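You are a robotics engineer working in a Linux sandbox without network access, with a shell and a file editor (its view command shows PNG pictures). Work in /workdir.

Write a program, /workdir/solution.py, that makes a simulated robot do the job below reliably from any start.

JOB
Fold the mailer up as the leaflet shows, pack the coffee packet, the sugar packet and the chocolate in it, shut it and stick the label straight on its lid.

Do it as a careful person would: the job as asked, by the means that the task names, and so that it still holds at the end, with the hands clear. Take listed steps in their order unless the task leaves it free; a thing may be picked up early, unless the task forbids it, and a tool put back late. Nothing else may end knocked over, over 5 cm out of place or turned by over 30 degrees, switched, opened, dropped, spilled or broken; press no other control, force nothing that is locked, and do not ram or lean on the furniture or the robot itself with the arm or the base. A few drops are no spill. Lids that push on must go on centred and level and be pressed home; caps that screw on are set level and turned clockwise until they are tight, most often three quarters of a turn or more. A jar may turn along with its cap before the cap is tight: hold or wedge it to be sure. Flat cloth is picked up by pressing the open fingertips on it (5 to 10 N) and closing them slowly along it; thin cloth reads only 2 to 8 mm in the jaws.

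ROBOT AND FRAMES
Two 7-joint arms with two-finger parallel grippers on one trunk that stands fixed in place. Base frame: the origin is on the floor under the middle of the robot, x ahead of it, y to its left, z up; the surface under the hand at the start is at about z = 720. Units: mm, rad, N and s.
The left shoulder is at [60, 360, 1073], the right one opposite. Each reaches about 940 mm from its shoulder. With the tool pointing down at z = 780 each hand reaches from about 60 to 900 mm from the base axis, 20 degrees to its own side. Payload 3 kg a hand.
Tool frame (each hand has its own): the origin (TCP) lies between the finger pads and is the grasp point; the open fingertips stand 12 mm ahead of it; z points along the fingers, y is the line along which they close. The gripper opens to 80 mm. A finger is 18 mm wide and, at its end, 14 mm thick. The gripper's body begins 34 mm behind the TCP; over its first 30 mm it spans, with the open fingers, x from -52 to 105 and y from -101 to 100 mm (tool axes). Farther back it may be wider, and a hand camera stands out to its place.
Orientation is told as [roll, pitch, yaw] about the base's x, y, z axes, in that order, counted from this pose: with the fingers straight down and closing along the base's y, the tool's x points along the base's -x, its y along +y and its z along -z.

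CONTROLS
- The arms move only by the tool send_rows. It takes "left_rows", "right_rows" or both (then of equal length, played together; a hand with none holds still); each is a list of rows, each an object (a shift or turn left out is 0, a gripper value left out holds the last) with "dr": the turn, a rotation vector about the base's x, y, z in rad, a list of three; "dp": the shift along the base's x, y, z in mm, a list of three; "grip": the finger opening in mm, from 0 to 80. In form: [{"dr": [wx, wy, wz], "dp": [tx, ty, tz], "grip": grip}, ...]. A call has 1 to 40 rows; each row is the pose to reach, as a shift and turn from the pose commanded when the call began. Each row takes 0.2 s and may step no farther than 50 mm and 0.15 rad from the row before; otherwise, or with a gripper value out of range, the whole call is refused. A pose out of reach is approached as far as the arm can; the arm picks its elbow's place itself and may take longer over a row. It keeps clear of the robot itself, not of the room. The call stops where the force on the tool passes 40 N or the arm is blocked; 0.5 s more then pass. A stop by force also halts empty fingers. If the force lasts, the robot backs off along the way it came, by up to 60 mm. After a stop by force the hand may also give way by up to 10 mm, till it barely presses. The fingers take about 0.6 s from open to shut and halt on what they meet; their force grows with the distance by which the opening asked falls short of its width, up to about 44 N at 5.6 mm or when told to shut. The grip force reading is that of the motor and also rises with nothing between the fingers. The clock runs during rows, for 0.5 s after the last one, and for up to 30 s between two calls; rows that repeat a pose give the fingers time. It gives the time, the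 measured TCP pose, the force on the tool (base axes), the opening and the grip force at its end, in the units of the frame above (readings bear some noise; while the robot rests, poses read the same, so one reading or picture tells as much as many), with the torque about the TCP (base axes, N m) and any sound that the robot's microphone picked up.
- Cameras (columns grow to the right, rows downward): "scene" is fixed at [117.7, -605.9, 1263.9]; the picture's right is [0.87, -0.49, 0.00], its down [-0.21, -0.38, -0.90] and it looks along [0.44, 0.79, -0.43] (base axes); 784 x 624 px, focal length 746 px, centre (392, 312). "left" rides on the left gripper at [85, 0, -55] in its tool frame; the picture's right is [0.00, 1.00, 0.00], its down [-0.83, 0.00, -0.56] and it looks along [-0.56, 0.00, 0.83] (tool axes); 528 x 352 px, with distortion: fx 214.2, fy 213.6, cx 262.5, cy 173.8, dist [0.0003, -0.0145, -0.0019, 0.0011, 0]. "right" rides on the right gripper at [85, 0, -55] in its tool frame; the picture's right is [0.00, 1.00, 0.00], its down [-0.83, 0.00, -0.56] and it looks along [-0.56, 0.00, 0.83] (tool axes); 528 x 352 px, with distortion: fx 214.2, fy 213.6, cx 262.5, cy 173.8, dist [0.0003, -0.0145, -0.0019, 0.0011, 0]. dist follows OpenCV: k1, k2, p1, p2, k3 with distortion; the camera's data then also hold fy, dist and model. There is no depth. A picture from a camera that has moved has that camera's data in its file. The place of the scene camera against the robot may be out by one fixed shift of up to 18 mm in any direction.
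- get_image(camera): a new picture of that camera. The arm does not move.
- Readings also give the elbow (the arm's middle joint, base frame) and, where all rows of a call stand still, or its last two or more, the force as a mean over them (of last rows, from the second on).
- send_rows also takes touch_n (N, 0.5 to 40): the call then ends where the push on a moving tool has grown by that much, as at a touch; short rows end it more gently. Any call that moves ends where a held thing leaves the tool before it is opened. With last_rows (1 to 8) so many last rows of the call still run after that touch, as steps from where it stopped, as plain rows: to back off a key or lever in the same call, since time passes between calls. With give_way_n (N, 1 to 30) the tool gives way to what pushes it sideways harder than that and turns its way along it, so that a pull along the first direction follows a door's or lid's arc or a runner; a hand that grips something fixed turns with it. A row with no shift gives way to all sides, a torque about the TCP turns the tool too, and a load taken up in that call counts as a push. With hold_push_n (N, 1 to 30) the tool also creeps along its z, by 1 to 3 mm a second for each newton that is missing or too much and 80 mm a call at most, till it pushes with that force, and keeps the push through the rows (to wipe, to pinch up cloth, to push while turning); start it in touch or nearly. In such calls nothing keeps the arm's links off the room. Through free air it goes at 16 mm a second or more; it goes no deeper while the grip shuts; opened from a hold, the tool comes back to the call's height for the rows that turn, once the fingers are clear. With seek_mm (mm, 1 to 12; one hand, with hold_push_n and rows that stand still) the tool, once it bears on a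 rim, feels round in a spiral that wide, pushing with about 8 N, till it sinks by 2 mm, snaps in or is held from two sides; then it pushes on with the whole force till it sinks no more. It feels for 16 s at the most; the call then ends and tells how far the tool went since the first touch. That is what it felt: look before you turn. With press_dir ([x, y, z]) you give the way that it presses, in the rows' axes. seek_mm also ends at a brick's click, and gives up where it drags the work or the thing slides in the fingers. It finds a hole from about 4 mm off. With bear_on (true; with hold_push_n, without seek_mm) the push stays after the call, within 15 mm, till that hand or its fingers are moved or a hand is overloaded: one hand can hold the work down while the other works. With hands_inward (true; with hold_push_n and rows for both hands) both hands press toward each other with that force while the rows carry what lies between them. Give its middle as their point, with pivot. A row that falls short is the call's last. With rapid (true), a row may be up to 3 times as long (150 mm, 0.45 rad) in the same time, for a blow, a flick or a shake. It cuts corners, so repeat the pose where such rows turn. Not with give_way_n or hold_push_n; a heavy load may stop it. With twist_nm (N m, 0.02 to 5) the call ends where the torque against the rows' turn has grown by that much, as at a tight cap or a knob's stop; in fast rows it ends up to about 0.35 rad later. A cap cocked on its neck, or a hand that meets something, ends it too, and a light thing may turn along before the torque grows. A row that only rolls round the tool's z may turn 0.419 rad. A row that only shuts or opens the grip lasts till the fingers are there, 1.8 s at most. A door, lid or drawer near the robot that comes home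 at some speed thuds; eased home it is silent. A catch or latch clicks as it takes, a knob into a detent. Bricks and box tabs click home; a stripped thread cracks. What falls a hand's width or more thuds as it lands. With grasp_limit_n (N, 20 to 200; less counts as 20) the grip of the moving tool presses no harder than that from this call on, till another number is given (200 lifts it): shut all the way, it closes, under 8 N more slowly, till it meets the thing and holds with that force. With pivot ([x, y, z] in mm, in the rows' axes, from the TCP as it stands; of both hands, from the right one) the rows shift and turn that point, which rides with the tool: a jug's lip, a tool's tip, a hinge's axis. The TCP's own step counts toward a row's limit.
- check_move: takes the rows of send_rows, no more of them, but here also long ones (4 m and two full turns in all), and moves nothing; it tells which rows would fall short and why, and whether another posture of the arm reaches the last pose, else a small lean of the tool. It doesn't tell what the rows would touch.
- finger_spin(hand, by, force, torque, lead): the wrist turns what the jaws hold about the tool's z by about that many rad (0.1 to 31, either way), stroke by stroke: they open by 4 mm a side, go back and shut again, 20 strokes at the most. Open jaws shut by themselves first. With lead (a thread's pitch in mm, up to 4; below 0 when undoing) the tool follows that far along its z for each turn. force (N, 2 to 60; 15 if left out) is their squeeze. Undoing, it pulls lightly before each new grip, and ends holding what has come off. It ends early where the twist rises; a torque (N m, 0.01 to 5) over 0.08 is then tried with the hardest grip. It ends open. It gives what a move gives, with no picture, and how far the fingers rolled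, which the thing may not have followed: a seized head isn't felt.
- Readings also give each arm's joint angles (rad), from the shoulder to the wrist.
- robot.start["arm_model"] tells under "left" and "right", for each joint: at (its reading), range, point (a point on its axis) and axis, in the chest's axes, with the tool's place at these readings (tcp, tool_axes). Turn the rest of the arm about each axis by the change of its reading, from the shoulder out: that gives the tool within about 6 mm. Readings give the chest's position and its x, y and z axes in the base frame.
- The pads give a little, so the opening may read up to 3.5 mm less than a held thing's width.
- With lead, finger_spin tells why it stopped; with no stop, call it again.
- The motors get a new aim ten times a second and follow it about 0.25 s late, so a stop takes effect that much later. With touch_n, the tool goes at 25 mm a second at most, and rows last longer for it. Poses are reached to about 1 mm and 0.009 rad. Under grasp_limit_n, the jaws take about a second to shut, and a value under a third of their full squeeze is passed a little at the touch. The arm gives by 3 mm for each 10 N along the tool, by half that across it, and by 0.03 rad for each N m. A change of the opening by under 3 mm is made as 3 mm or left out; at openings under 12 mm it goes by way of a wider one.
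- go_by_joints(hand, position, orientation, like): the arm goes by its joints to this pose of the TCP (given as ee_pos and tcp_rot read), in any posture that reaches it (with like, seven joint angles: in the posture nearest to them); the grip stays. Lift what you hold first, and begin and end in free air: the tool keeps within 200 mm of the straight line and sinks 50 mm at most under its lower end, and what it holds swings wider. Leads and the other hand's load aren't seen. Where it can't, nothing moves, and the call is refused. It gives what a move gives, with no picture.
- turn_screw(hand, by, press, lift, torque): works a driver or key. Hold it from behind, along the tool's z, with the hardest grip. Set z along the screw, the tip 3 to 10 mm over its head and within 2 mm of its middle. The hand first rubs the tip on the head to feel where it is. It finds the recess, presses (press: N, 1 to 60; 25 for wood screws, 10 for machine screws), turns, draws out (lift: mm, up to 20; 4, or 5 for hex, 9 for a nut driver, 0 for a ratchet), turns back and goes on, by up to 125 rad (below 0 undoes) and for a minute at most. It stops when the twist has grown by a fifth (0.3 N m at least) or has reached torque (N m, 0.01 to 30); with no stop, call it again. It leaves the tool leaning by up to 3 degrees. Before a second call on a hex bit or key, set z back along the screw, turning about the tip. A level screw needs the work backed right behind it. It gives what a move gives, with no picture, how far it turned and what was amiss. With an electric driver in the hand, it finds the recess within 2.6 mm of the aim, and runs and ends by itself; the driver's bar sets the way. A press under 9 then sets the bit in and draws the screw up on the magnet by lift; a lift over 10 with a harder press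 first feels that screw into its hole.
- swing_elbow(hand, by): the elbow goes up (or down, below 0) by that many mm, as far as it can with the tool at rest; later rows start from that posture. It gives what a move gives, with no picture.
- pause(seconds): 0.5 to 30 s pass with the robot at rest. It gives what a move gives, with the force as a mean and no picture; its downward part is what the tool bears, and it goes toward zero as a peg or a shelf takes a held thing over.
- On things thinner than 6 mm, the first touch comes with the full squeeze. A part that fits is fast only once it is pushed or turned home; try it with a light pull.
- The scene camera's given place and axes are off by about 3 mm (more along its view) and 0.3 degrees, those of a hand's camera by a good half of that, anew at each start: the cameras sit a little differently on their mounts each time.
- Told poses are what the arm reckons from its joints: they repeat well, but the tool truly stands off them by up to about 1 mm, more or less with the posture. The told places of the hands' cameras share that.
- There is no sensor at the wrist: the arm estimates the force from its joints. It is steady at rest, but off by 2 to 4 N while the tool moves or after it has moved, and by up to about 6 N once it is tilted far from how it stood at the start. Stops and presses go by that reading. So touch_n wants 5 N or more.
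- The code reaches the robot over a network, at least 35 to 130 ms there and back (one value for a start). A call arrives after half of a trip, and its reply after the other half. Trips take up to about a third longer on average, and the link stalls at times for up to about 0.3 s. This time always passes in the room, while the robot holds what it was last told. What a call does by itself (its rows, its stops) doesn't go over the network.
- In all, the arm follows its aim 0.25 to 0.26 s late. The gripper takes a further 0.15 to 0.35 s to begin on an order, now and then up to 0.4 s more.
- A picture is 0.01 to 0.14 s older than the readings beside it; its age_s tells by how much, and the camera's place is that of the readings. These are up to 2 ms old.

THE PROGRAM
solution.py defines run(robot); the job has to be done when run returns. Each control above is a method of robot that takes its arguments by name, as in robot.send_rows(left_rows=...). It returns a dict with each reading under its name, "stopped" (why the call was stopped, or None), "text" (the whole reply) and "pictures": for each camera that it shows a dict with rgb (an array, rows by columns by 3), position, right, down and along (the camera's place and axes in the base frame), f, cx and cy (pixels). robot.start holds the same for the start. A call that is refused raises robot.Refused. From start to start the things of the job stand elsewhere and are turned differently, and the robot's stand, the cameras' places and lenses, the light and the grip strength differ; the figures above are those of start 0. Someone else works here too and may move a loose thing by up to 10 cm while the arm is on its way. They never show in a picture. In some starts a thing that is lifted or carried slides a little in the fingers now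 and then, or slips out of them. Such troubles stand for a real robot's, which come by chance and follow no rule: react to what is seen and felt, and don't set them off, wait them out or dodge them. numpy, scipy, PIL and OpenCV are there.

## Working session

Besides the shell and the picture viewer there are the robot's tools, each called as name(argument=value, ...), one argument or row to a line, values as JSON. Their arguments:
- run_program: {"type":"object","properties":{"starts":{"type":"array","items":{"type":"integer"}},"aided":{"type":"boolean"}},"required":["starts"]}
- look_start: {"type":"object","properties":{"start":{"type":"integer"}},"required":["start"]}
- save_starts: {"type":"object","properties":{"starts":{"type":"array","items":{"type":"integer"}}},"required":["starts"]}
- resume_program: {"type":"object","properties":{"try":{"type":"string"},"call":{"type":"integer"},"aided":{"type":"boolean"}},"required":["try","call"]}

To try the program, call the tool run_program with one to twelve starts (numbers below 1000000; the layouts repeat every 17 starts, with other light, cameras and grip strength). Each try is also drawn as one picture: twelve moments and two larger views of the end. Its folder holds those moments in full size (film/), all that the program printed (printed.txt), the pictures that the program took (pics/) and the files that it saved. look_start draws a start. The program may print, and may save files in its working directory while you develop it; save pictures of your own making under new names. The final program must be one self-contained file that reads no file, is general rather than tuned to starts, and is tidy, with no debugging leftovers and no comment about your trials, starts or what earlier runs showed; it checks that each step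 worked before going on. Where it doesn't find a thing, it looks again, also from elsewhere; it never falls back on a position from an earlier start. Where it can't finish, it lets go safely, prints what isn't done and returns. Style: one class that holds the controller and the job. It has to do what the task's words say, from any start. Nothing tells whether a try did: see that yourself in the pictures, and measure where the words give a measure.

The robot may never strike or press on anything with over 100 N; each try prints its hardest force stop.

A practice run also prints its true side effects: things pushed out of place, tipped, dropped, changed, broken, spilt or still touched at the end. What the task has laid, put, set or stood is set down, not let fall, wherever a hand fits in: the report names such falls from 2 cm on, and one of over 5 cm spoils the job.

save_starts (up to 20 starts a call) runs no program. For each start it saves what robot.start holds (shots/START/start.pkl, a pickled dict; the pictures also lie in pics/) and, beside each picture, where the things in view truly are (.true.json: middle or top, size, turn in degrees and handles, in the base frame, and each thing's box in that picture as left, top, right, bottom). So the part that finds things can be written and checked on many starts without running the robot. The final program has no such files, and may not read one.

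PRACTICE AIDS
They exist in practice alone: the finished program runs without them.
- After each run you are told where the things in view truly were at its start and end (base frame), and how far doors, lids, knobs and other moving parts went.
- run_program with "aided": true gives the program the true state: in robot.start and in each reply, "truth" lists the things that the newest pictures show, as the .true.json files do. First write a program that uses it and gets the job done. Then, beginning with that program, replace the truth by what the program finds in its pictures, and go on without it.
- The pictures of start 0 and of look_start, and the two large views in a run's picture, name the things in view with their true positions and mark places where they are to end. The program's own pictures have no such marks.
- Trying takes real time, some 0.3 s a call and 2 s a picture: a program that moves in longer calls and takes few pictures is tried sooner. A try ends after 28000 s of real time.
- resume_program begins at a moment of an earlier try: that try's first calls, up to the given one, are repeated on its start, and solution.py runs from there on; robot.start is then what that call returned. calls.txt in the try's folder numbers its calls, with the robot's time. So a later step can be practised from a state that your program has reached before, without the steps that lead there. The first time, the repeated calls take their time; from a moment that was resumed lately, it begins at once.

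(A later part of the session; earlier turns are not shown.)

```bash
cd /workdir/fin; wc -l *.py; cat a_geo.py c_ctl.py
```

```text
  319 a_geo.py
  264 b_see.py
   94 c_ctl.py
  797 d_job.py
   57 fake.py
   17 mk.py
  137 z_dev.py
 1685 total
"""Fold a roll-end mailer, pack three packets in it, shut it and label its lid.

Units are mm, N and degrees. The mailer frame lies on the table under the middle of the
mailer's base, with X to its right and Y toward its lid. A tool pose is (position, axes,
opening). Poses at the mailer are written for its right side; the left hand mirrors them.
"""
import re

import cv2
import numpy as np
from scipy.optimize import minimize
from scipy.spatial.transform import Rotation

TABLE = 720.0
HANDS = ('left', 'right')
OTHER = {'left': 'right', 'right': 'left'}
SIDE = {'left': -1, 'right': 1}
X, Y, Z = np.eye(3)
DOWN = np.diag([-1.0, 1.0, -1.0])
ROOM = 20  # wanted between the work and other things
TIP = 12.2  # from the TCP to the fingertips
FINGER_CORNER = np.array([9, -14, TIP])  # a corner of the shut fingers, in tool axes
WRIST = 207  # from the TCP back to the wrist
SHOULDERS = {'left': (60, 360, 1073), 'right': (60, -360, 1073)}
CRAMPED = 310  # a wrist comes no nearer to its shoulder
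HAND_PARTS = (((-32, 32), (-102, 102), (-100, -34)),  # body
              ((-55, -32), (-20, 20), (-82, -46)),  # plug
              ((75, 116), (-17, 17), (-82, -48)),  # camera
              ((-44, 44), (-44, 44), (-160, -100)),  # flange
              ((-54, 54), (-54, 54), (-265, -160)))  # wrist


# ---------------------------------------------------------------- geometry

def unit(vector):
    return np.asarray(vector, float) / np.linalg.norm(vector)


def sin(degrees):
    return np.sin(np.radians(degrees))


def cos(degrees):
    return np.cos(np.radians(degrees))


def turn(rotation_vector):
    return Rotation.from_rotvec(np.radians(rotation_vector)).as_matrix()


def wrapped(degrees, period=360):
    return (degrees + period / 2) % period - period / 2


def blend(table, key):
    """Interpolate the other columns of a table at a value of its first."""
    keys, *columns = np.array(table, float).T
    return [np.interp(key, keys, column) for column in columns]


def on_table(place):
    """Axes and origin of the frame that lies at (x, y, yaw) on the table."""
    return turn(place[2] * Z), np.array([place[0], place[1], TABLE])


def placed(points, frame):
    return np.asarray(points, float) @ frame[0].T + frame[1]


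def along_outline(polygon, spacing):
    """Points spread along a counter-clockwise polygon, and the outward normals at them."""
    points, normals = [], []
    for a, b in zip(polygon, np.roll(polygon, -1, 0)):
        count = max(1, round(np.linalg.norm(b - a) / spacing))
        points += [(*a + (b - a) * (k + 0.5) / count, 0) for k in range(count)]
        normals += [np.cross(unit([*b - a, 0]), Z)] * count
    return np.array(points), np.array(normals)


def box_points(spans, spacing=25):
    axes = [np.linspace(low, high, int((high - low) / spacing) + 2) for low, high in spans]
    return np.stack(np.meshgrid(*axes), -1).reshape(-1, len(spans))


def hand_boxes(opening):
    finger = (opening / 2, opening / 2 + 14)
    return HAND_PARTS + tuple(((-9, 9), span, (-34, TIP)) for span in (finger, (-finger[1], -finger[0])))


def hand_points(pose, spacing=25):
    points = np.vstack([box_points(box, spacing) for box in hand_boxes(pose[2])])
    return points @ pose[1].T + pose[0]


# ---------------------------------------------------------------- the mailer

def blank_panels():
    """name -> (parent, point on the crease, direction away from the crease, flat outline)."""
    middle = [('base', None, (0, 69), (0, -1), [(108.3, -69), (108.3, 69)]),
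              ('front', 'base', (0, -69), (0, -1), [(6, -133), (10, -141.5), (105, -141.5), (105, -69)]),
              ('back', 'base', (0, 69), (0, 1), [(105, 69), (105, 142)]),
              ('lid', 'back', (0, 142), (0, 1), [(96.7, 142), (96.7, 276.6)]),
              ('tuck', 'lid', (0, 276.6), (0, 1), [(91.5, 276.6), (91.5, 328), (78, 342)])]
    sides = [('front ear', 'front', [(105, -139), (145, -137), (169, -124), (169, -72), (105, -72)]),
             ('back ear', 'back', [(105, 72), (169, 72), (169, 124), (145, 137), (105, 139)]),
             ('wing', 'lid', [(96.7, 145), (120, 152), (140, 171), (159, 200), (159, 246), (96.7, 269)]),
             ('outer wall', 'base', [(108.3, -69), (181.2, -69), (181.2, 69), (108.3, 69)]),
             ('wall top', 'outer wall', [(181.2, -65.5), (188.1, -65.5), (188.1, 65.5), (181.2, 65.5)]),
             ('inner wall', 'wall top', [(188.1, -65.5), (259, -63), (259, 63), (188.1, 65.5)])]
    panels = {name: (parent, (*crease, 0), (*away, 0), np.array(half + [(-x, y) for x, y in half[::-1]]))
              for name, parent, crease, away, half in middle}
    for hand, side in SIDE.items():
        for name, parent, outline in sides:
            panels[f'{hand} {name}'] = (parent if parent in panels else f'{hand} {parent}',
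                                        (side * outline[0][0], 0, 0), (side, 0, 0),
                                        np.array(outline)[::side] * (side, 1))
    return panels


PANELS = blank_panels()


def panel_frames(shape):
    """name -> frame that takes a panel from the flat blank into the mailer frame.

    A shape gives the angles of the creases; that of the base is its tilt about the back crease,
    and 'lift' is how far that crease is off the table."""
    frames = {None: (np.eye(3), (1.5 + shape.get('lift', 0)) * Z)}
    for name, (parent, crease, away, _) in PANELS.items():
        fold = turn(np.cross(away, Z) * shape.get(name, 0))
        frames[name] = frames[parent][0] @ fold, placed(crease - fold @ crease, frames[parent])
    del frames[None]
    return frames


def spot(shape, panel, point):
    return placed(point, panel_frames(shape)[panel])


def outline_points(shape, spacing=20):
    return np.vstack([placed(along_outline(PANELS[name][3], spacing)[0], frame)
                      for name, frame in panel_frames(shape).items()])


# ---------------------------------------------------------------- tool poses

def pointing(fingers, camera):
    """Tool axes with the fingers along one direction and the camera toward another."""
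    z = unit(fingers)
    x = unit(camera - z * np.dot(camera, z))
    return np.c_[x, np.cross(z, x), z]


def leaning(right=0, back=0, camera=0):
    """Tool axes with the wrist leaning toward X and Y, and the camera at an angle from X."""
    return turn((-back, right, 0)) @ turn(camera * Z) @ pointing(-Z, X)


def upright(x, y, z, camera=0, opening=80):
    return np.array([x, y, z], float), leaning(camera=camera), opening


def shifted(pose, *offset):
    return pose[0] + offset, pose[1], pose[2]


def backed(pose, distance):
    return shifted(pose, *-distance * pose[1][:, 2])


def opened(pose, opening):
    return pose[0], pose[1], opening


def mirrored(pose, hand):
    side = SIDE[hand]
    return pose[0] * (side, 1, 1), pose[1] * [[side], [1], [1]] * (1, side, 1), pose[2]


def sweep(pose_at, start, end, step=9):
    return [pose_at(value) for value in np.linspace(start, end, int(abs(end - start) / step) + 2)]


def touching(shape, panel, point, axes, opening=0):
    """The pose whose leading fingertip corner lies on the outer face of a panel."""
    frame = panel_frames(shape)[panel]
    reach = opening / 2 + 14
    corners = np.array([(x, y, TIP) for x in (-9, 9) for y in (-reach, reach)]) @ axes.T
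    lead = corners @ frame[0][:, 2]
    weights = np.exp((lead - lead.max()) / 2)
    return placed((*point, -1.5), frame) - weights @ corners / weights.sum(), axes, opening


def under_wing(back, contact=None):
    """Shut fingers under the wing, lifting lid and back wall to an angle; `contact` is their point on the wing."""
    pitch, skew, lag, x, y, lid = blend([(22, 9, 10, 20, 121, 222, 8), (40, 2, 8, 24, 121, 222, 11), (50, -2, 8, 22, 121, 222, 10),
                                         (65, -20, 10, 14, 113, 222, 7), (80, -32, 4, 3, 107, 211, 5),
                                         (140, -35, 0, 0, 107, 181, 8)], back)
    x, y = (x, y) if contact is None else contact
    frames = panel_frames({'back': back, 'lid': lid, 'right wing': 0.6 * (x - 94)})
    axes = frames['lid'][0] @ turn(skew * Z) @ pointing((-cos(pitch), 0, -sin(pitch)), Z) @ turn(lag * Z)
    return placed((x, y, -1.5), frames['right wing']) - axes @ FINGER_CORNER, axes, 0


def behind_back_wall(back):
    return touching({'back': back}, 'back', (20, 124), leaning(0, 18, 90), 60)


def before_lid(angle):
    """Shut fingers on the lid's inner face, pushing it over backward."""
    return upright(20, 69 + 250 * cos(angle) - 15.5 * sin(angle), 13.5 + 250 * sin(angle) + 2 * cos(angle), 0, 0)


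def on_front_wall(tilt=0, wall=90, lift=0, opening=0):
    """Jaws on the top of the front wall."""
    frame = panel_frames({'base': tilt, 'front': wall, 'lift': lift})['front']
    return placed((75, -123, 0), frame), turn((90 - wall - tilt) * X) @ leaning(10), opening


def on_side_wall(opening=0):
    return np.array([104.7, -42, 60]), leaning(0, -18, -90), opening


def on_wing(back, wing, opening=5):
    frame = panel_frames({'back': back, 'right wing': wing})['right wing']
    return placed((140, 230, 0), frame), frame[0] @ pointing((-sin(28), -cos(28), 0), X), opening


def behind_back_ear(ear, back):
    *lean, height, wall = blend([(-22, 35, -8, -10, 49, back), (30, 27, -9, -40, 48, 88), (90, 20, -14, -85, 50, 82),
                                 (125, 20.7, -16.7, -104, 48.7, 70), (142, 21, -18, -113, 48, 70)], ear)
    return touching({'back': wall, 'right back ear': ear}, 'right back ear', (157, 69 + height), leaning(*lean))


def behind_front_ear(ear):
    *lean, height = blend([(-14, 5, 0, -85, 43), (70, 3, 0, -95, 46), (145, 10, 0, -100, 48)], ear)
    return touching({'front': 90, 'right front ear': ear}, 'right front ear', (155, -69 - height), leaning(*lean))


def behind_wing(wing):
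    *lean, height = blend([(-66, 14, 14, 20, 88), (-20, 18, 12, 0, 85), (40, 20, -6, -40, 85),
                           (90, 12, -16, -85, 85), (155, 0, -24, -90, 85)], wing)
    return touching({'back': 89, 'right wing': wing}, 'right wing', (148.7, 142 + height), leaning(*lean))


def from_side(x, z, pitch, opening, across, y=-25):
    """Fingers pointing inward and down, with the tip's point `across` outward of their middle on (x, z)."""
    axes = pointing((-cos(pitch), 0, -sin(pitch)), -Y)
    return np.array([x, y, z]) - TIP * axes[:, 2] - across * np.array([sin(pitch), 0, -cos(pitch)]), axes, opening


def under_flap(angle):
    """Shut fingers under the side flap, lifting it to an angle."""
    radius, depth, pitch = blend([(20, 134, 15, 58), (40, 130, 6, 50), (50, 128, 1.5, 50), (90, 122, 1.5, 50)], angle)
    return from_side(108.3 + radius * cos(angle) + depth * sin(angle),
                     1.5 + radius * sin(angle) - depth * cos(angle), pitch, 0, -14, -30)


def beside_flap(lift):
    """Shut fingers under the end of the flat side flap while the base is tilted back."""
    return from_side(248, 31 + lift, 58, 0, -14, -30)


def over_side_wall(angle):
    """One finger rolls the inner wall over the top while the other opens to stay outside."""
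    opening = np.interp(angle, (10, 55), (0, 54))
    return from_side(105 - 42 * sin(angle) + 4 * cos(angle), 76 + 42 * cos(angle) + 3 * sin(angle),
                     50, opening, -opening / 2)


def astride_side_wall(x, z, pitch, gap, opening=None):
    """Jaws `gap` apart astride the rolled wall, the outer fingertip on (x, z)."""
    return opened(from_side(x, z, pitch, gap, gap / 2), gap if opening is None else opening)


def behind_tuck(back):
    """Shut fingers behind the top of the upright lid."""
    return upright(*spot({'back': back}, 'tuck', (50, 342, 0)) + (0, 9, -4), -90, 0)


def on_tuck(tuck, lid, opening=0):
    frame = panel_frames({'back': 90, 'lid': lid, 'tuck': tuck})['tuck']
    return placed((56, 320.6, 0), frame) + Z, frame[0] @ pointing(-Y, X), opening


def astride_tuck(lid, tuck, radius, slant, slack=0):
    """Jaws astride the tuck's crease: one fingertip on the tuck, the other on the lid."""
    contact = radius * np.array([0, cos(tuck), sin(tuck)]) + 1.5 * np.array([0, sin(tuck), -cos(tuck)])
    fingers, across = -np.array([0, cos(slant), sin(slant)]), np.array([0, sin(slant), -cos(slant)])
    opening = (contact[2] + 1.5) / cos(slant) + slack
    frame = panel_frames({'back': 90, 'lid': lid})['lid']
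    position = contact + across * opening / 2 - TIP * fingers + 276.6 * Y
    return placed(position, frame), frame[0] @ pointing(fingers, X), opening


def on_lid(lid, lean=0, opening=80):
    """The rear finger presses on the lid."""
    axes = leaning(0, -lean)
    point = spot({'back': 90, 'lid': lid}, 'lid', (0, 246, -1.5))
    return point - axes @ (0, -opening / 2, TIP), axes, opening


def holding_label(angle, radius=97, up=0):
    """Jaws on the label's near end, which they swing down about its far end on the lid."""
    tip = np.array([LABEL_OFFSET, 61 - radius * cos(angle), LID + 2 + radius * sin(angle) + up])
    return tip - TIP * LABEL_AXES[:, 2], LABEL_AXES, 0


VIEW = np.array([215.0, -10, 290]), leaning(18), 80
ROCKING = upright(0, -138, 15, -90)  # fingertips on the rim of the flat front wall
ON_BASE = np.array([0, -20, 12.0]), leaning(0, -19, -90), 80  # fingertips pressed on the base, clear of the rising lid
SURVEY = {'left': (np.array([500.0, 370, 1020]), DOWN, 80), 'right': (np.array([480.0, -320, 1020]), DOWN, 80)}
BOARD, FEEDER, LID = 8, 75, 74  # their heights
PACKETS = {'coffee packet': (56, -15), 'sugar packet': (-58, 15), 'chocolate': (-2, 0)}  # X in the box, lean of the hand
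SIZES = {'coffee packet': (110, 52, 20), 'sugar packet': (90, 48, 18), 'chocolate': (100, 45, 17), 'label': (76, 114, 0)}
LABEL_OFFSET = 19  # to the right of the lid's middle, as the leaflet shows
LABEL_AXES = pointing((0, cos(38), -sin(38)), X)
UPRIGHT = {'base': 0, 'lift': 0, 'front': 90}  # the mailer as a hand holds it by its front wall
EAR_ANGLE = 72  # an ear that stands in this far fits under the side wall


# ---------------------------------------------------------------- arm motion

def lean_and_yaw(axes, hand):
    """Split tool axes into a lean from upright and a yaw within the reach of that wrist."""
    pivot = np.cross(-Z, axes[:, 2])
    size = np.linalg.norm(pivot)
    lean = pivot / max(size, 1e-9) * np.degrees(np.arctan2(size, -axes[2, 2]))
    level = turn(-lean) @ axes @ DOWN
    middle = 85 if hand == 'right' else -55
    return np.array([*lean, middle + wrapped(np.degrees(np.arctan2(level[1, 0], level[0, 0])) - middle)])


def rows_between(hand, start, end, step):
    """Poses from one base-frame pose to the next, each within a row's reach of the last."""
    first, last = lean_and_yaw(start[1], hand), lean_and_yaw(end[1], hand)
    count = max(1, int(np.ceil(np.linalg.norm(end[0] - start[0]) / step)))
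    while True:
        shares = np.linspace(0, 1, count + 1)[:, None]
        angles = np.radians(first + (last - first) * shares)
        turns = Rotation.from_rotvec(angles[:, :3]) * Rotation.from_rotvec(angles[:, 3:] * Z)
        if (turns[1:] * turns[:-1].inv()).magnitude().max() <= 0.147:
            positions = start[0] + (end[0] - start[0]) * shares
            return [(p, axes, end[2]) for p, axes in zip(positions, turns.as_matrix() @ DOWN)][1:]
        count += 1


def arm_chain(model, joints):
    """Tool position and axes, and each joint's point and axis, from the chest."""
    axes, origin, points, directions = np.eye(3), np.zeros(3), [], []
    for point, axis, angle in zip(model['point'], model['axis'], joints - np.array(model['at'])):
        points.append(axes @ point + origin)
        directions.append(axes @ unit(axis))
        step = Rotation.from_rotvec(directions[-1] * angle).as_matrix()
        axes, origin = step @ axes, step @ (origin - points[-1]) + points[-1]
    return axes @ model['tcp'] + origin, axes @ np.transpose(model['tool_axes']), np.array(points), np.array(directions)


def posture(model, hand, position, axes, now, elbow_out=110):
    """Joint angles for a tool pose (from the chest) with the elbow up and a little outward."""
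    low, high = np.transpose(model['range'])
    found = []
    for wrist in (-2.5, -0.8, 1.0):
        joints = np.array([0.2, 0.1, 0.2, 2.4, 0, 0.8, wrist])
        for _ in range(60):
            tcp, tool, points, directions = arm_chain(model, joints)
            outward = -SIDE[hand] * unit(np.cross(Z, position - 200 * axes[:, 2] - points[0]))
            error = np.r_[(position - tcp) / 300, Rotation.from_matrix(axes @ tool.T).as_rotvec(),
                          (elbow_out - (points[3] - points[0]) @ outward) / 300]
            jacobian = np.r_[np.cross(directions, tcp - points).T / 300, directions.T,
                             [np.cross(directions, points[3] - points) @ outward / 300 * (np.arange(7) < 3)]]
            step = jacobian.T @ np.linalg.solve(jacobian @ jacobian.T + 1e-3 * np.eye(7), error)
            joints = np.clip(joints + step * min(1, 0.3 / (np.abs(step).max() + 1e-9)), low + 0.05, high - 0.05)
        strain = 0.3 * abs(joints[4]) + max(0, -joints[5]) + 0.05 * abs(joints[6] + 0.8)
        found.append((20 * np.linalg.norm(error) + strain, joints.tolist()))
    joints = np.array(min(found)[1])
    twin = np.r_[wrapped(joints[0] + np.pi, 2 * np.pi), -joints[1], wrapped(joints[2] + np.pi, 2 * np.pi), joints[3:]]
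    return min(joints, twin, key=lambda q: np.abs(q - now).sum() + 6 * np.maximum(np.abs(q[[0, 2]]) - 1.6, 0).sum())


def blocks_in_the_way(things, table_end):
    """name -> (place, size) of the blocks that stand for what is on and beside the table."""
    label, yaw = things['label'][0], wrapped(things['label'][1] + 90, 180) - 90
    row = unit((things['chocolate'][0] - things['coffee packet'][0]) * (1, 1, 0))
    board = np.mean([things[name][0] for name in PACKETS], 0) + 7 * row
    bearing = np.degrees(np.arctan2(row[1], row[0]))
    return {'counter': ((600, table_end - 500, 0), (1200, 1000, 90)),
            'feeder': ((*(label + turn(yaw * Z) @ (14 * Y))[:2], yaw), (120, 145, FEEDER + 1)),
            'board': ((*board[:2], bearing), (270, 150, BOARD)),
            'rim of the board': ((*(board + 132 * row)[:2], bearing), (10, 150, 30)),
            **{name: ((*things[name][0][:2], things[name][1]), np.add(SIZES[name], (6, 6, BOARD))) for name in PACKETS}}


def distances(points, place, size):
    """How far base-frame points are from a block that stands on the table; negative inside it."""
    axes, origin = on_table(place)
    beyond = np.abs((points - origin) @ axes) - np.multiply(size, (0.5, 0.5, 1))
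    return np.linalg.norm(np.maximum(beyond, 0), axis=1) + np.minimum(beyond.max(1), 0)


def footprint(shape, **poses):
    """What a mailer of this shape and the hands in these poses take up near the table, and where the wrists are."""
    poses = [(hand, mirrored(pose, hand)) for hand in poses for pose in poses[hand]]
    points = np.vstack([outline_points(shape)] + [hand_points(pose, 35) for _, pose in poses])
    return points[points[:, 2] < 110], [(hand, backed(pose, WRIST)[0]) for hand, pose in poses]


def clearance(work, place, obstacles):
    """The least room that a footprint has at a place: to blocks on the table, and to the shoulders."""
    points, wrists = work
    frame = on_table(place)
    gaps = [np.linalg.norm(placed(wrist, frame) - SHOULDERS[hand]) - CRAMPED for hand, wrist in wrists]
    return min(gaps + [distances(placed(points, frame), *block).min() for block in obstacles.values()])
```

```bash
cd /workdir/fin; sed -n 1,420p d_job.py
```

```text
class MailerJob:
    """The robot's controller and the steps of the job. A step that goes wrong raises RuntimeError."""

    def __init__(self, robot):
        self.robot = robot
        self.state = robot.start
        self.arms = robot.start.get('arm_model')
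        self.aim = {hand: self.pose(hand) for hand in HANDS}
        self.mounting = {hand: np.zeros(6) for hand in HANDS}
        self.loaded = set()  # hands that grip or press the mailer
        self.holder = None  # the hand that keeps it still while the other works
        self.carrier = None  # the hand that carries a packet
        self.place = np.array([450.0, 0, -90])  # the mailer's x, y and yaw
        self.shape = dict.fromkeys([*PANELS, 'lift'], 0)  # the angles of its creases
        self.edge = None  # x of the table's front edge
        self.obstacles = {}

    # ------------------------------------------------------------ controller

    def pose(self, hand):
        axes = Rotation.from_euler('xyz', self.state[f'{hand}_tcp_rot']).as_matrix() @ DOWN
        return np.array(self.state[f'{hand}_ee_pos'], float), axes, self.width(hand)

    def width(self, hand):
        return self.state[f'{hand}_gripper_width']

    def support(self, hand):
        return self.state[f'{hand}_contact_force'][2]

    def in_base(self, hand, pose, place=None):
        frame = on_table(self.place if place is None else place)
        position, axes, opening = mirrored(pose, hand)
        return placed(position, frame), frame[0] @ axes, opening

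    def row(self, hand, pose):
        position, axes, _ = self.aim[hand]
        row = {'dp': (pose[0] - position).tolist(), 'dr': Rotation.from_matrix(pose[1] @ axes.T).as_rotvec().tolist()}
        return row if pose[2] is None else {**row, 'grip': float(np.clip(pose[2], 0, 80))}

    def send(self, paths, resume=True, **options):
        """Play lists of base-frame poses, one a row. A loaded hand keeps its aim, and so its push."""
        paths = {**{hand: [opened(self.aim[hand], None)] for hand in self.loaded}, **paths}
        count = max(map(len, paths.values()))
        paths = {hand: path + path[-1:] * (count - len(path)) for hand, path in paths.items()}
        still = {hand for hand in paths if np.array_equal(paths[hand][-1][0], self.aim[hand][0])}
        for first in range(0, count, 40):
            part = {hand: path[first:first + 40] for hand, path in paths.items()}
            rows = {f'{hand}_rows': [self.row(hand, pose) for pose in part[hand]] for hand in part}
            self.state = self.robot.send_rows(**rows, **options)
            self.aim.update({hand: part[hand][-1] for hand in part})
            stopped, short = self.state['stopped'], 'out of reach' in self.state['text']
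            if stopped or short:
                break
        for hand in paths:
            if hand not in self.loaded or stopped:
                self.aim[hand] = self.pose(hand)
        if stopped and 'as much as' not in stopped:
            where = re.search(r'row (\d+) \((\w+) hand', stopped)
            harmless = self.loaded - {self.holder} if 'left the tool' in stopped else self.loaded & still
            if not (resume and where and where[2] in harmless):
                raise RuntimeError(stopped)
            done = min(count, first + int(where[1])) - 1
            self.send({hand: self.rows_through(hand, paths[hand][done:], 45) for hand in paths}, False, **options)
        elif short and max(np.linalg.norm(self.pose(hand)[0] - paths[hand][-1][0]) for hand in paths) > 15:
            raise RuntimeError('a pose is out of reach')

    def rows_through(self, hand, poses, step):
        rows = [self.aim[hand]]
        for pose in poses:
            rows += rows_between(hand, rows[-1], pose, step)
        return rows[1:]

    def travel(self, hand, *poses, step=45, **options):
        """Go through poses of the base frame, by at most `step` mm a row."""
        self.send({hand: self.rows_through(hand, poses, step)}, **options)

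    def travel_both(self, **poses):
        self.send({hand: self.rows_through(hand, poses[hand], 45) for hand in poses})

    def move(self, hand, *poses, **options):
        """Go through poses of the mailer frame."""
        self.travel(hand, *[self.in_base(hand, pose) for pose in poses], **options)

    def outlook(self, hand):
        """Where a free hand waits, with its camera on the mailer."""
        return self.in_base(hand, VIEW, (max(self.place[0], 430), self.place[1], -90))

    def withdraw(self, hand, *poses):
        """Go through poses of the mailer frame and on to the outlook."""
        self.travel(hand, *[self.in_base(hand, pose) for pose in poses], self.outlook(hand))

    def grip(self, hand, opening, **options):
        self.travel(hand, *[opened(self.aim[hand], opening)] * 3, **options)

    def seize(self, hand, name, thinnest, thickest, force=200):
        """Shut the jaws and make sure that the thing is between them."""
        self.grip(hand, 0, grasp_limit_n=force)
        if not thinnest <= self.width(hand) <= thickest:
            raise RuntimeError(f'the jaws missed the {name}')

    def wait(self, seconds):
        self.send({hand: [opened(self.aim[hand], None)] * int(5 * seconds) for hand in HANDS})

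    def tidy_arm(self, hand):
        """Bring the arm into a posture with room in every joint, the tool staying where it is."""
        position, axes, _ = self.aim[hand]
        now = np.array(self.state[f'{hand}_joint angles'])
        change = posture(self.arms[hand], hand, position - self.state['chest position'], axes, now) - now
        orientation = Rotation.from_matrix(axes @ DOWN).as_euler('xyz')
        for share in np.linspace(0, 1, int(np.abs(change).max() / 0.6 + 0.6) + 1)[1:]:
            try:
                self.state = self.robot.go_by_joints(hand=hand, position=position.tolist(), orientation=orientation.tolist(),
                                                     like=(now + share * change).tolist())
            except self.robot.Refused:
                break
            self.aim[hand] = self.pose(hand)

    def approach(self, hand, far, near, pose):
        """Reach a pose by way of two others, the last stretch slowly."""
        self.move(hand, far)
        self.tidy_arm(hand)
        self.move(hand, near)
        self.move(hand, pose, step=15)

    def bear(self, hand, force):
        """Push a hand down until it presses that much harder, and leave it loaded."""
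        wanted = self.support(hand) + force
        self.loaded.add(hand)
        for _ in range(7):
            missing = wanted - self.support(hand)
            if missing < 3:
                break
            self.travel(hand, opened(shifted(self.aim[hand], 0, 0, -min(5, missing / 3)), None), step=2)

    def press(self, hand, x, y, axes, opening=80, force=10):
        """Hold the flat card down with the fingertips."""
        pose = np.array([x, y, 10.0]), axes, opening
        self.move(hand, shifted(pose, 0, 0, 80))
        self.tidy_arm(hand)
        self.move(hand, shifted(pose, 0, 0, 16))
        self.move(hand, pose, step=2, touch_n=8)
        self.bear(hand, force)

    def slide(self, goal, hands):
        """Take the mailer toward a place with hands that press on it."""
        way = goal - self.place
        length = np.linalg.norm(way[:2]) + 2.8 * abs(way[2])
        places = self.place + np.linspace(0, min(1, 200 / (length + 1e-9)), int(min(200, length) / 6) + 2)[1:, None] * way
        axes, origin = on_table(self.place)
        poses = {hand: mirrored(((self.aim[hand][0] - origin) @ axes, axes.T @ self.aim[hand][1], None), hand) for hand in hands}
        self.send({hand: [self.in_base(hand, poses[hand], place) for place in places] for hand in hands})
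        self.place = places[-1]

    def release(self, hand, *way):
        """Open a loaded hand, lift it and go on through poses of the mailer frame to the outlook."""
        self.grip(hand, max(50, self.width(hand)))
        self.travel(hand, opened(shifted(self.aim[hand], 0, 0, 65), None))
        self.loaded.discard(hand)
        self.holder = None if self.holder == hand else self.holder
        self.aim[hand] = self.pose(hand)
        self.withdraw(hand, *way)

    def back_off(self, hand):
        """Set down what the hand carries, let go and leave for the outlook."""
        self.loaded.discard(hand)
        self.aim[hand] = self.pose(hand)
        if self.carrier == hand and self.width(hand) > 20:
            drop = self.aim[hand][0][2] - TABLE - 20
            self.travel(hand, opened(shifted(self.aim[hand], 0, 0, -drop), None), step=5, touch_n=8)
        self.carrier = None if self.carrier == hand else self.carrier
        self.holder = None if self.holder == hand else self.holder
        if self.aim[hand][0][2] < TABLE + 280:
            self.grip(hand, min(80, self.width(hand) + 25))
            clear = opened(backed(self.aim[hand], 50), None)
            self.travel(hand, clear, shifted(clear, 0, 0, max(0, TABLE + 300 - clear[0][2])), step=15)
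        self.withdraw(hand)

    def attempt(self, step, check, *arguments):
        """Do a step until its check passes, three times at most."""
        for tries_left in (2, 1, 0):
            try:
                step(*arguments)
                trouble = 'it did not stay as it should'
            except RuntimeError as error:
                trouble = str(error)
                for hand in sorted(HANDS, key=lambda hand: hand == self.holder):
                    if hand != self.holder or self.width(hand) < 0.8:
                        self.back_off(hand)
            if check(*arguments):
                return
            if not tries_left:
                raise RuntimeError(trouble)

    # ------------------------------------------------------------ looking

    def picture(self, hand):
        return remounted(prepared(self.robot.get_image(camera=hand)['pictures'][hand]), self.mounting[hand])

    def match(self, guess, hands):
        """Fit the mailer to pictures from where the hands are. `guess` gives (expected angle, spread) for creases that may have moved."""
        pictures = [self.picture(hand) for hand in hands]
        fit = fit_mailer(pictures, self.place, self.shape, guess, *((10, 2) if self.holder else (35, 6)))
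        if fit[1] < 0.7 and not self.holder and not self.loaded:
            fit = max(fit, fit_mailer(pictures, self.place, self.shape, guess, 150, 44), key=lambda fit: fit[0])
        if fit[1] < 0.45:
            return None
        self.place, self.shape = fit[2:]
        if len(hands) == 1 and self.shape['front'] > 45:  # from one side, a standing box looks a little too near
            self.place[1] += 2 * SIDE[hands[0]]
        return pictures

    def look(self, guess, hands=None):
        """Find the mailer from the outlooks, or else from near them."""
        hands = hands or [hand for hand in HANDS if hand not in self.loaded]
        for offset in (None, (-30, 0, 40), (50, 0, 20)):
            for hand in hands:
                if offset:
                    self.travel(hand, shifted(self.outlook(hand), *offset))
                self.tidy_arm(hand)
            pictures = self.match(guess, hands)
            if pictures:
                return pictures
        raise RuntimeError('the mailer is not to be seen')

    def near(self, spread, *names):
        """A guess that these creases are much as they were."""
        return {name: (self.shape[name], spread) for name in names}

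    def find(self, name):
        """Middle of the top and yaw of a packet or the label, looked for from where the hand is and then from elsewhere."""
        hand, level, clarity = ('right', FEEDER, 0.45) if name == 'label' else ('left', BOARD, 0.3)
        for offset in (None, (0, 0, 30), (-100, 0, 30), (-50, 150 * SIDE[hand], 30), (120, 0, 30)):
            if offset:
                self.travel(hand, shifted(self.aim[hand], 0, 0, max(0, TABLE + 300 - self.aim[hand][0][2])),
                            shifted(SURVEY[hand], *offset))
            picture = self.picture(hand)
            fit = fit_block(picture, name, SIZES[name], level)
            if name in PACKETS and self.obstacles and distances([(*fit[1][:2], TABLE)], *self.obstacles['board'])[0] > 0:
                fit = fit_block(picture, name, SIZES[name], 0)
            if fit[0] > clarity:
                return fit[1:]
        raise RuntimeError(f'the {name} is not to be seen')

    def home_in(self, hand, name, hover):
        """Follow a thing until it is where the hand hovers; `hover` gives that pose for its middle and yaw."""
        self.travel(hand, SURVEY[hand])
        middle, yaw = self.find(name)
        for _ in range(4):
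            self.travel(hand, hover(middle, yaw))
            self.tidy_arm(hand)
            last, (middle, yaw) = middle, self.find(name)
            if np.linalg.norm(middle - last) < 15:
                return middle, yaw
        raise RuntimeError(f'the {name} does not keep still')

    def survey(self):
        """Find the mailer, the cameras' true mounting, the table's edge and what stands in the way."""
        self.travel_both(**{hand: [SURVEY[hand]] for hand in HANDS})
        views = [(hand, self.picture(hand)) for hand in HANDS]
        self.place = search_places([picture for _, picture in views], self.place, self.shape, 150, 50)
        things = {name: self.find(name) for name in SIZES}
        self.obstacles = blocks_in_the_way(things, right_end(views[1][1], things['label'][0][1] - 110))
        self.travel_both(**{hand: [self.outlook(hand)] for hand in HANDS})
        pictures = self.look({})
        self.edge = front_edge(pictures)
        self.mounting = mounting_errors(views + list(zip(HANDS, pictures)), self.place)
        self.look({})

    # ------------------------------------------------------------ moving and holding the mailer

    def best_place(self, work, places, home):
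        """The place that leaves a footprint room, as near to a home place as may be."""
        places = np.array(places, float)
        costs = np.abs(places - home) @ (0.1, 0.04, 0.5)
        best, best_score = None, -np.inf
        for k in np.argsort(costs):
            if ROOM - costs[k] < best_score:
                break
            score = min(ROOM, clearance(work, places[k], self.obstacles)) - costs[k]
            if score > best_score:
                best, best_score = places[k], score
        return best

    def station(self, work):
        """A place for the mailer that is handy for both arms and leaves a footprint room."""
        places = [(x, y, yaw) for x in np.arange(max(380, self.edge + 90), 521, 10) for y in range(-160, 161, 10)
                  for yaw in range(-105, -74, 5)]
        return self.best_place(work, places, (470, self.place[1] / 2, -90))

    def room_for(self, hand, *poses):
        """The footprint of a hand in these poses while the other holds the front wall."""
        holding = [on_front_wall(), shifted(on_front_wall(), 10, 0, 60)]
        return footprint({**self.shape, **UPRIGHT}, **{hand: poses, OTHER[hand]: holding})

    def ear_room(self, hand):
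        back = sweep(lambda ear: behind_back_ear(ear, 85), -24, 100, 25)
        front = sweep(behind_front_ear, -16, 40, 25)
        return self.room_for(hand, *back, backed(back[0], 60), *front, backed(front[0], 65))

    def flap_room(self, hand):
        return self.room_for(hand, shifted(beside_flap(0), 24, 0, 3), *sweep(under_flap, 24, 50),
                             shifted(under_flap(35), 60, 0, 25), astride_side_wall(110, 36, 96, 28))

    def drag_to_edge(self):
        """Slide the flat blank under both hands until its front wall overhangs the table."""
        work = footprint({}, left=[shifted(under_wing(22), 60, 0, 10)] + sweep(under_wing, 22, 60),
                         right=[shifted(ROCKING, 0, 0, 55), shifted(ON_BASE, 0, 0, 60)])
        x = self.edge + 91.5
        goal = self.best_place(work, [(x, y, -90) for y in range(-130, 131, 10)], (x, self.place[1], -90))
        for _ in range(9):
            if np.all(np.abs(goal - self.place) < (5, 15, 3)):
                return
            for hand in HANDS:
                self.press(hand, 160, 30, leaning(camera=-90), opening=0, force=0)
            for hand in HANDS:
                self.bear(hand, 9)
            self.slide(self.place + 1.05 * (goal - self.place), HANDS)
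            self.loaded.clear()
            self.travel_both(**{hand: [shifted(self.aim[hand], 0, 0, 60), self.outlook(hand)] for hand in HANDS})
            self.look({})
        raise RuntimeError('the blank does not follow the hands')

    def take_front_wall(self, hand, station):
        """Grip the front wall as it stands, raise it and bring the base down under it at a station."""
        tilt, wall, lift, start = self.shape['base'], self.shape['front'], self.shape['lift'], self.place
        slope = max(tilt + wall, 72)
        pose = on_front_wall(tilt, wall, lift)[0], on_front_wall(0, slope)[1], 70
        self.approach(hand, shifted(pose, 0, 0, 70), shifted(pose, 0, 0, 60), pose)
        self.seize(hand, 'front wall', 0.8, 7)

        def lowering(share):
            pose = on_front_wall(tilt * share, 90 + (slope - tilt - 90) * share, np.interp(share, (0, 0.3, 1), (5, 2, lift)))
            return self.in_base(hand, pose, start + (station - start) * np.interp(share, (0.1, 0.8), (1, 0)))
        self.travel(hand, *map(lowering, np.linspace(1, 0, 25)))
        self.place = station
        self.shape.update(UPRIGHT)

    def hold(self, hand, work, station=None):
        """Have a hand hold the mailer down by its front wall, where a footprint has room."""
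        if station is None:
            station = self.station(work)
            enough = min(ROOM, clearance(work, station, self.obstacles)) - 5
            if self.holder and clearance(work, self.place, self.obstacles) > enough:
                station = self.place
        if not self.holder:
            self.take_front_wall(hand, station)
        elif self.holder != hand:
            pose = on_front_wall(opening=50)
            self.approach(hand, shifted(pose, 110, 0, 110), shifted(pose, 10, 0, 60), pose)
            self.seize(hand, 'front wall', 0.8, 7)
            self.loaded.add(hand)
            self.release(self.holder, shifted(pose, 150, 0, 130))
        self.holder = hand
        self.loaded.add(hand)
        self.move(hand, on_front_wall(lift=5), step=15)
        self.place = station
        self.move(hand, on_front_wall(lift=5), step=15)
        self.move(hand, on_front_wall(lift=-8), step=2, touch_n=6)
        self.bear(hand, 13)
        self.withdraw(OTHER[hand])

    def steady(self, hand):
        """Have a hand keep the box still by its side wall."""
        if self.holder == hand:
            return
        pose = on_side_wall(50)
        self.approach(hand, shifted(pose, 110, -20, 130), shifted(pose, 0, -15, 50), pose)
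        self.seize(hand, 'side wall', 5, 15, force=20)
        self.loaded.add(hand)
        if self.holder:
            self.let_go_of_side_wall()
        self.holder = hand

    def let_go_of_side_wall(self):
        hand, self.holder = self.holder, None
        self.grip(hand, 50)
        self.loaded.discard(hand)
        self.withdraw(hand, shifted(on_side_wall(50), 0, -15, 50), shifted(on_side_wall(50), 150, -10, 130))

    # ------------------------------------------------------------ front and back walls

    def get_under_wing(self):
        """Rock the blank on the table's edge, so that the lid rises and comes down on the left fingers."""
        self.drag_to_edge()
        start = shifted(under_wing(22), 0, -10, 0)
        self.move('left', (np.array([260, 200, 200]), pointing((-0.8, 0, -0.6), -Y), 0), shifted(start, 70, 0, 90))
        self.tidy_arm('left')
        self.move('right', shifted(ROCKING, 0, 0, 55), shifted(ROCKING, 0, 0, 11))
        self.move('right', shifted(ROCKING, 0, 0, -0.6 * (129 + self.edge - self.place[0])), step=3)
        self.move('left', shifted(start, 60, 0, 10))
        self.move('left', start, step=15)
        self.move('right', shifted(ROCKING, 0, 0, 15), step=3)
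        self.move('right', shifted(ROCKING, 0, 0, 55))
        self.move('right', shifted(ON_BASE, 0, 0, 70))
        self.tidy_arm('right')
        self.move('right', shifted(ON_BASE, 0, 0, 32))
        self.loaded.add('right')
        self.move('right', ON_BASE, step=2.5)
        self.place = self.place - (10, 2, 0)
        if not self.match({'back': (21, 8), 'lid': (8, 5), 'left wing': (15, 10)}, ['left']) or self.shape['back'] < 13:
            raise RuntimeError('the fingers missed the lid')

    def start_back_crease(self):
        """Lift the lid off the left fingers' resting place to upright, so that it stays half raised."""
        self.get_under_wing()
        axes, origin = on_table(self.place)
        corner = (self.aim['left'][0] + self.aim['left'][1] @ (FINGER_CORNER * (1, -1, 1)) - origin) @ axes
        turned, shift = panel_frames(self.shape)['left wing']
        contact = ((corner - shift) @ turned)[:2] * (-1, 1)
        self.contact = contact
        if contact[0] > 140 or not 195 < contact[1] < 248:
            raise RuntimeError('the wing lies badly on the fingers')

        def lifting(back):
            return under_wing(back, contact + np.interp(back, (22, 100), (0, 1)) * np.array([1, 4]))
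        self.move('left', *sweep(lifting, 25, 100, 5))
        self.wait(10)
        self.move('left', *sweep(lifting, 100, 38, 5))
```

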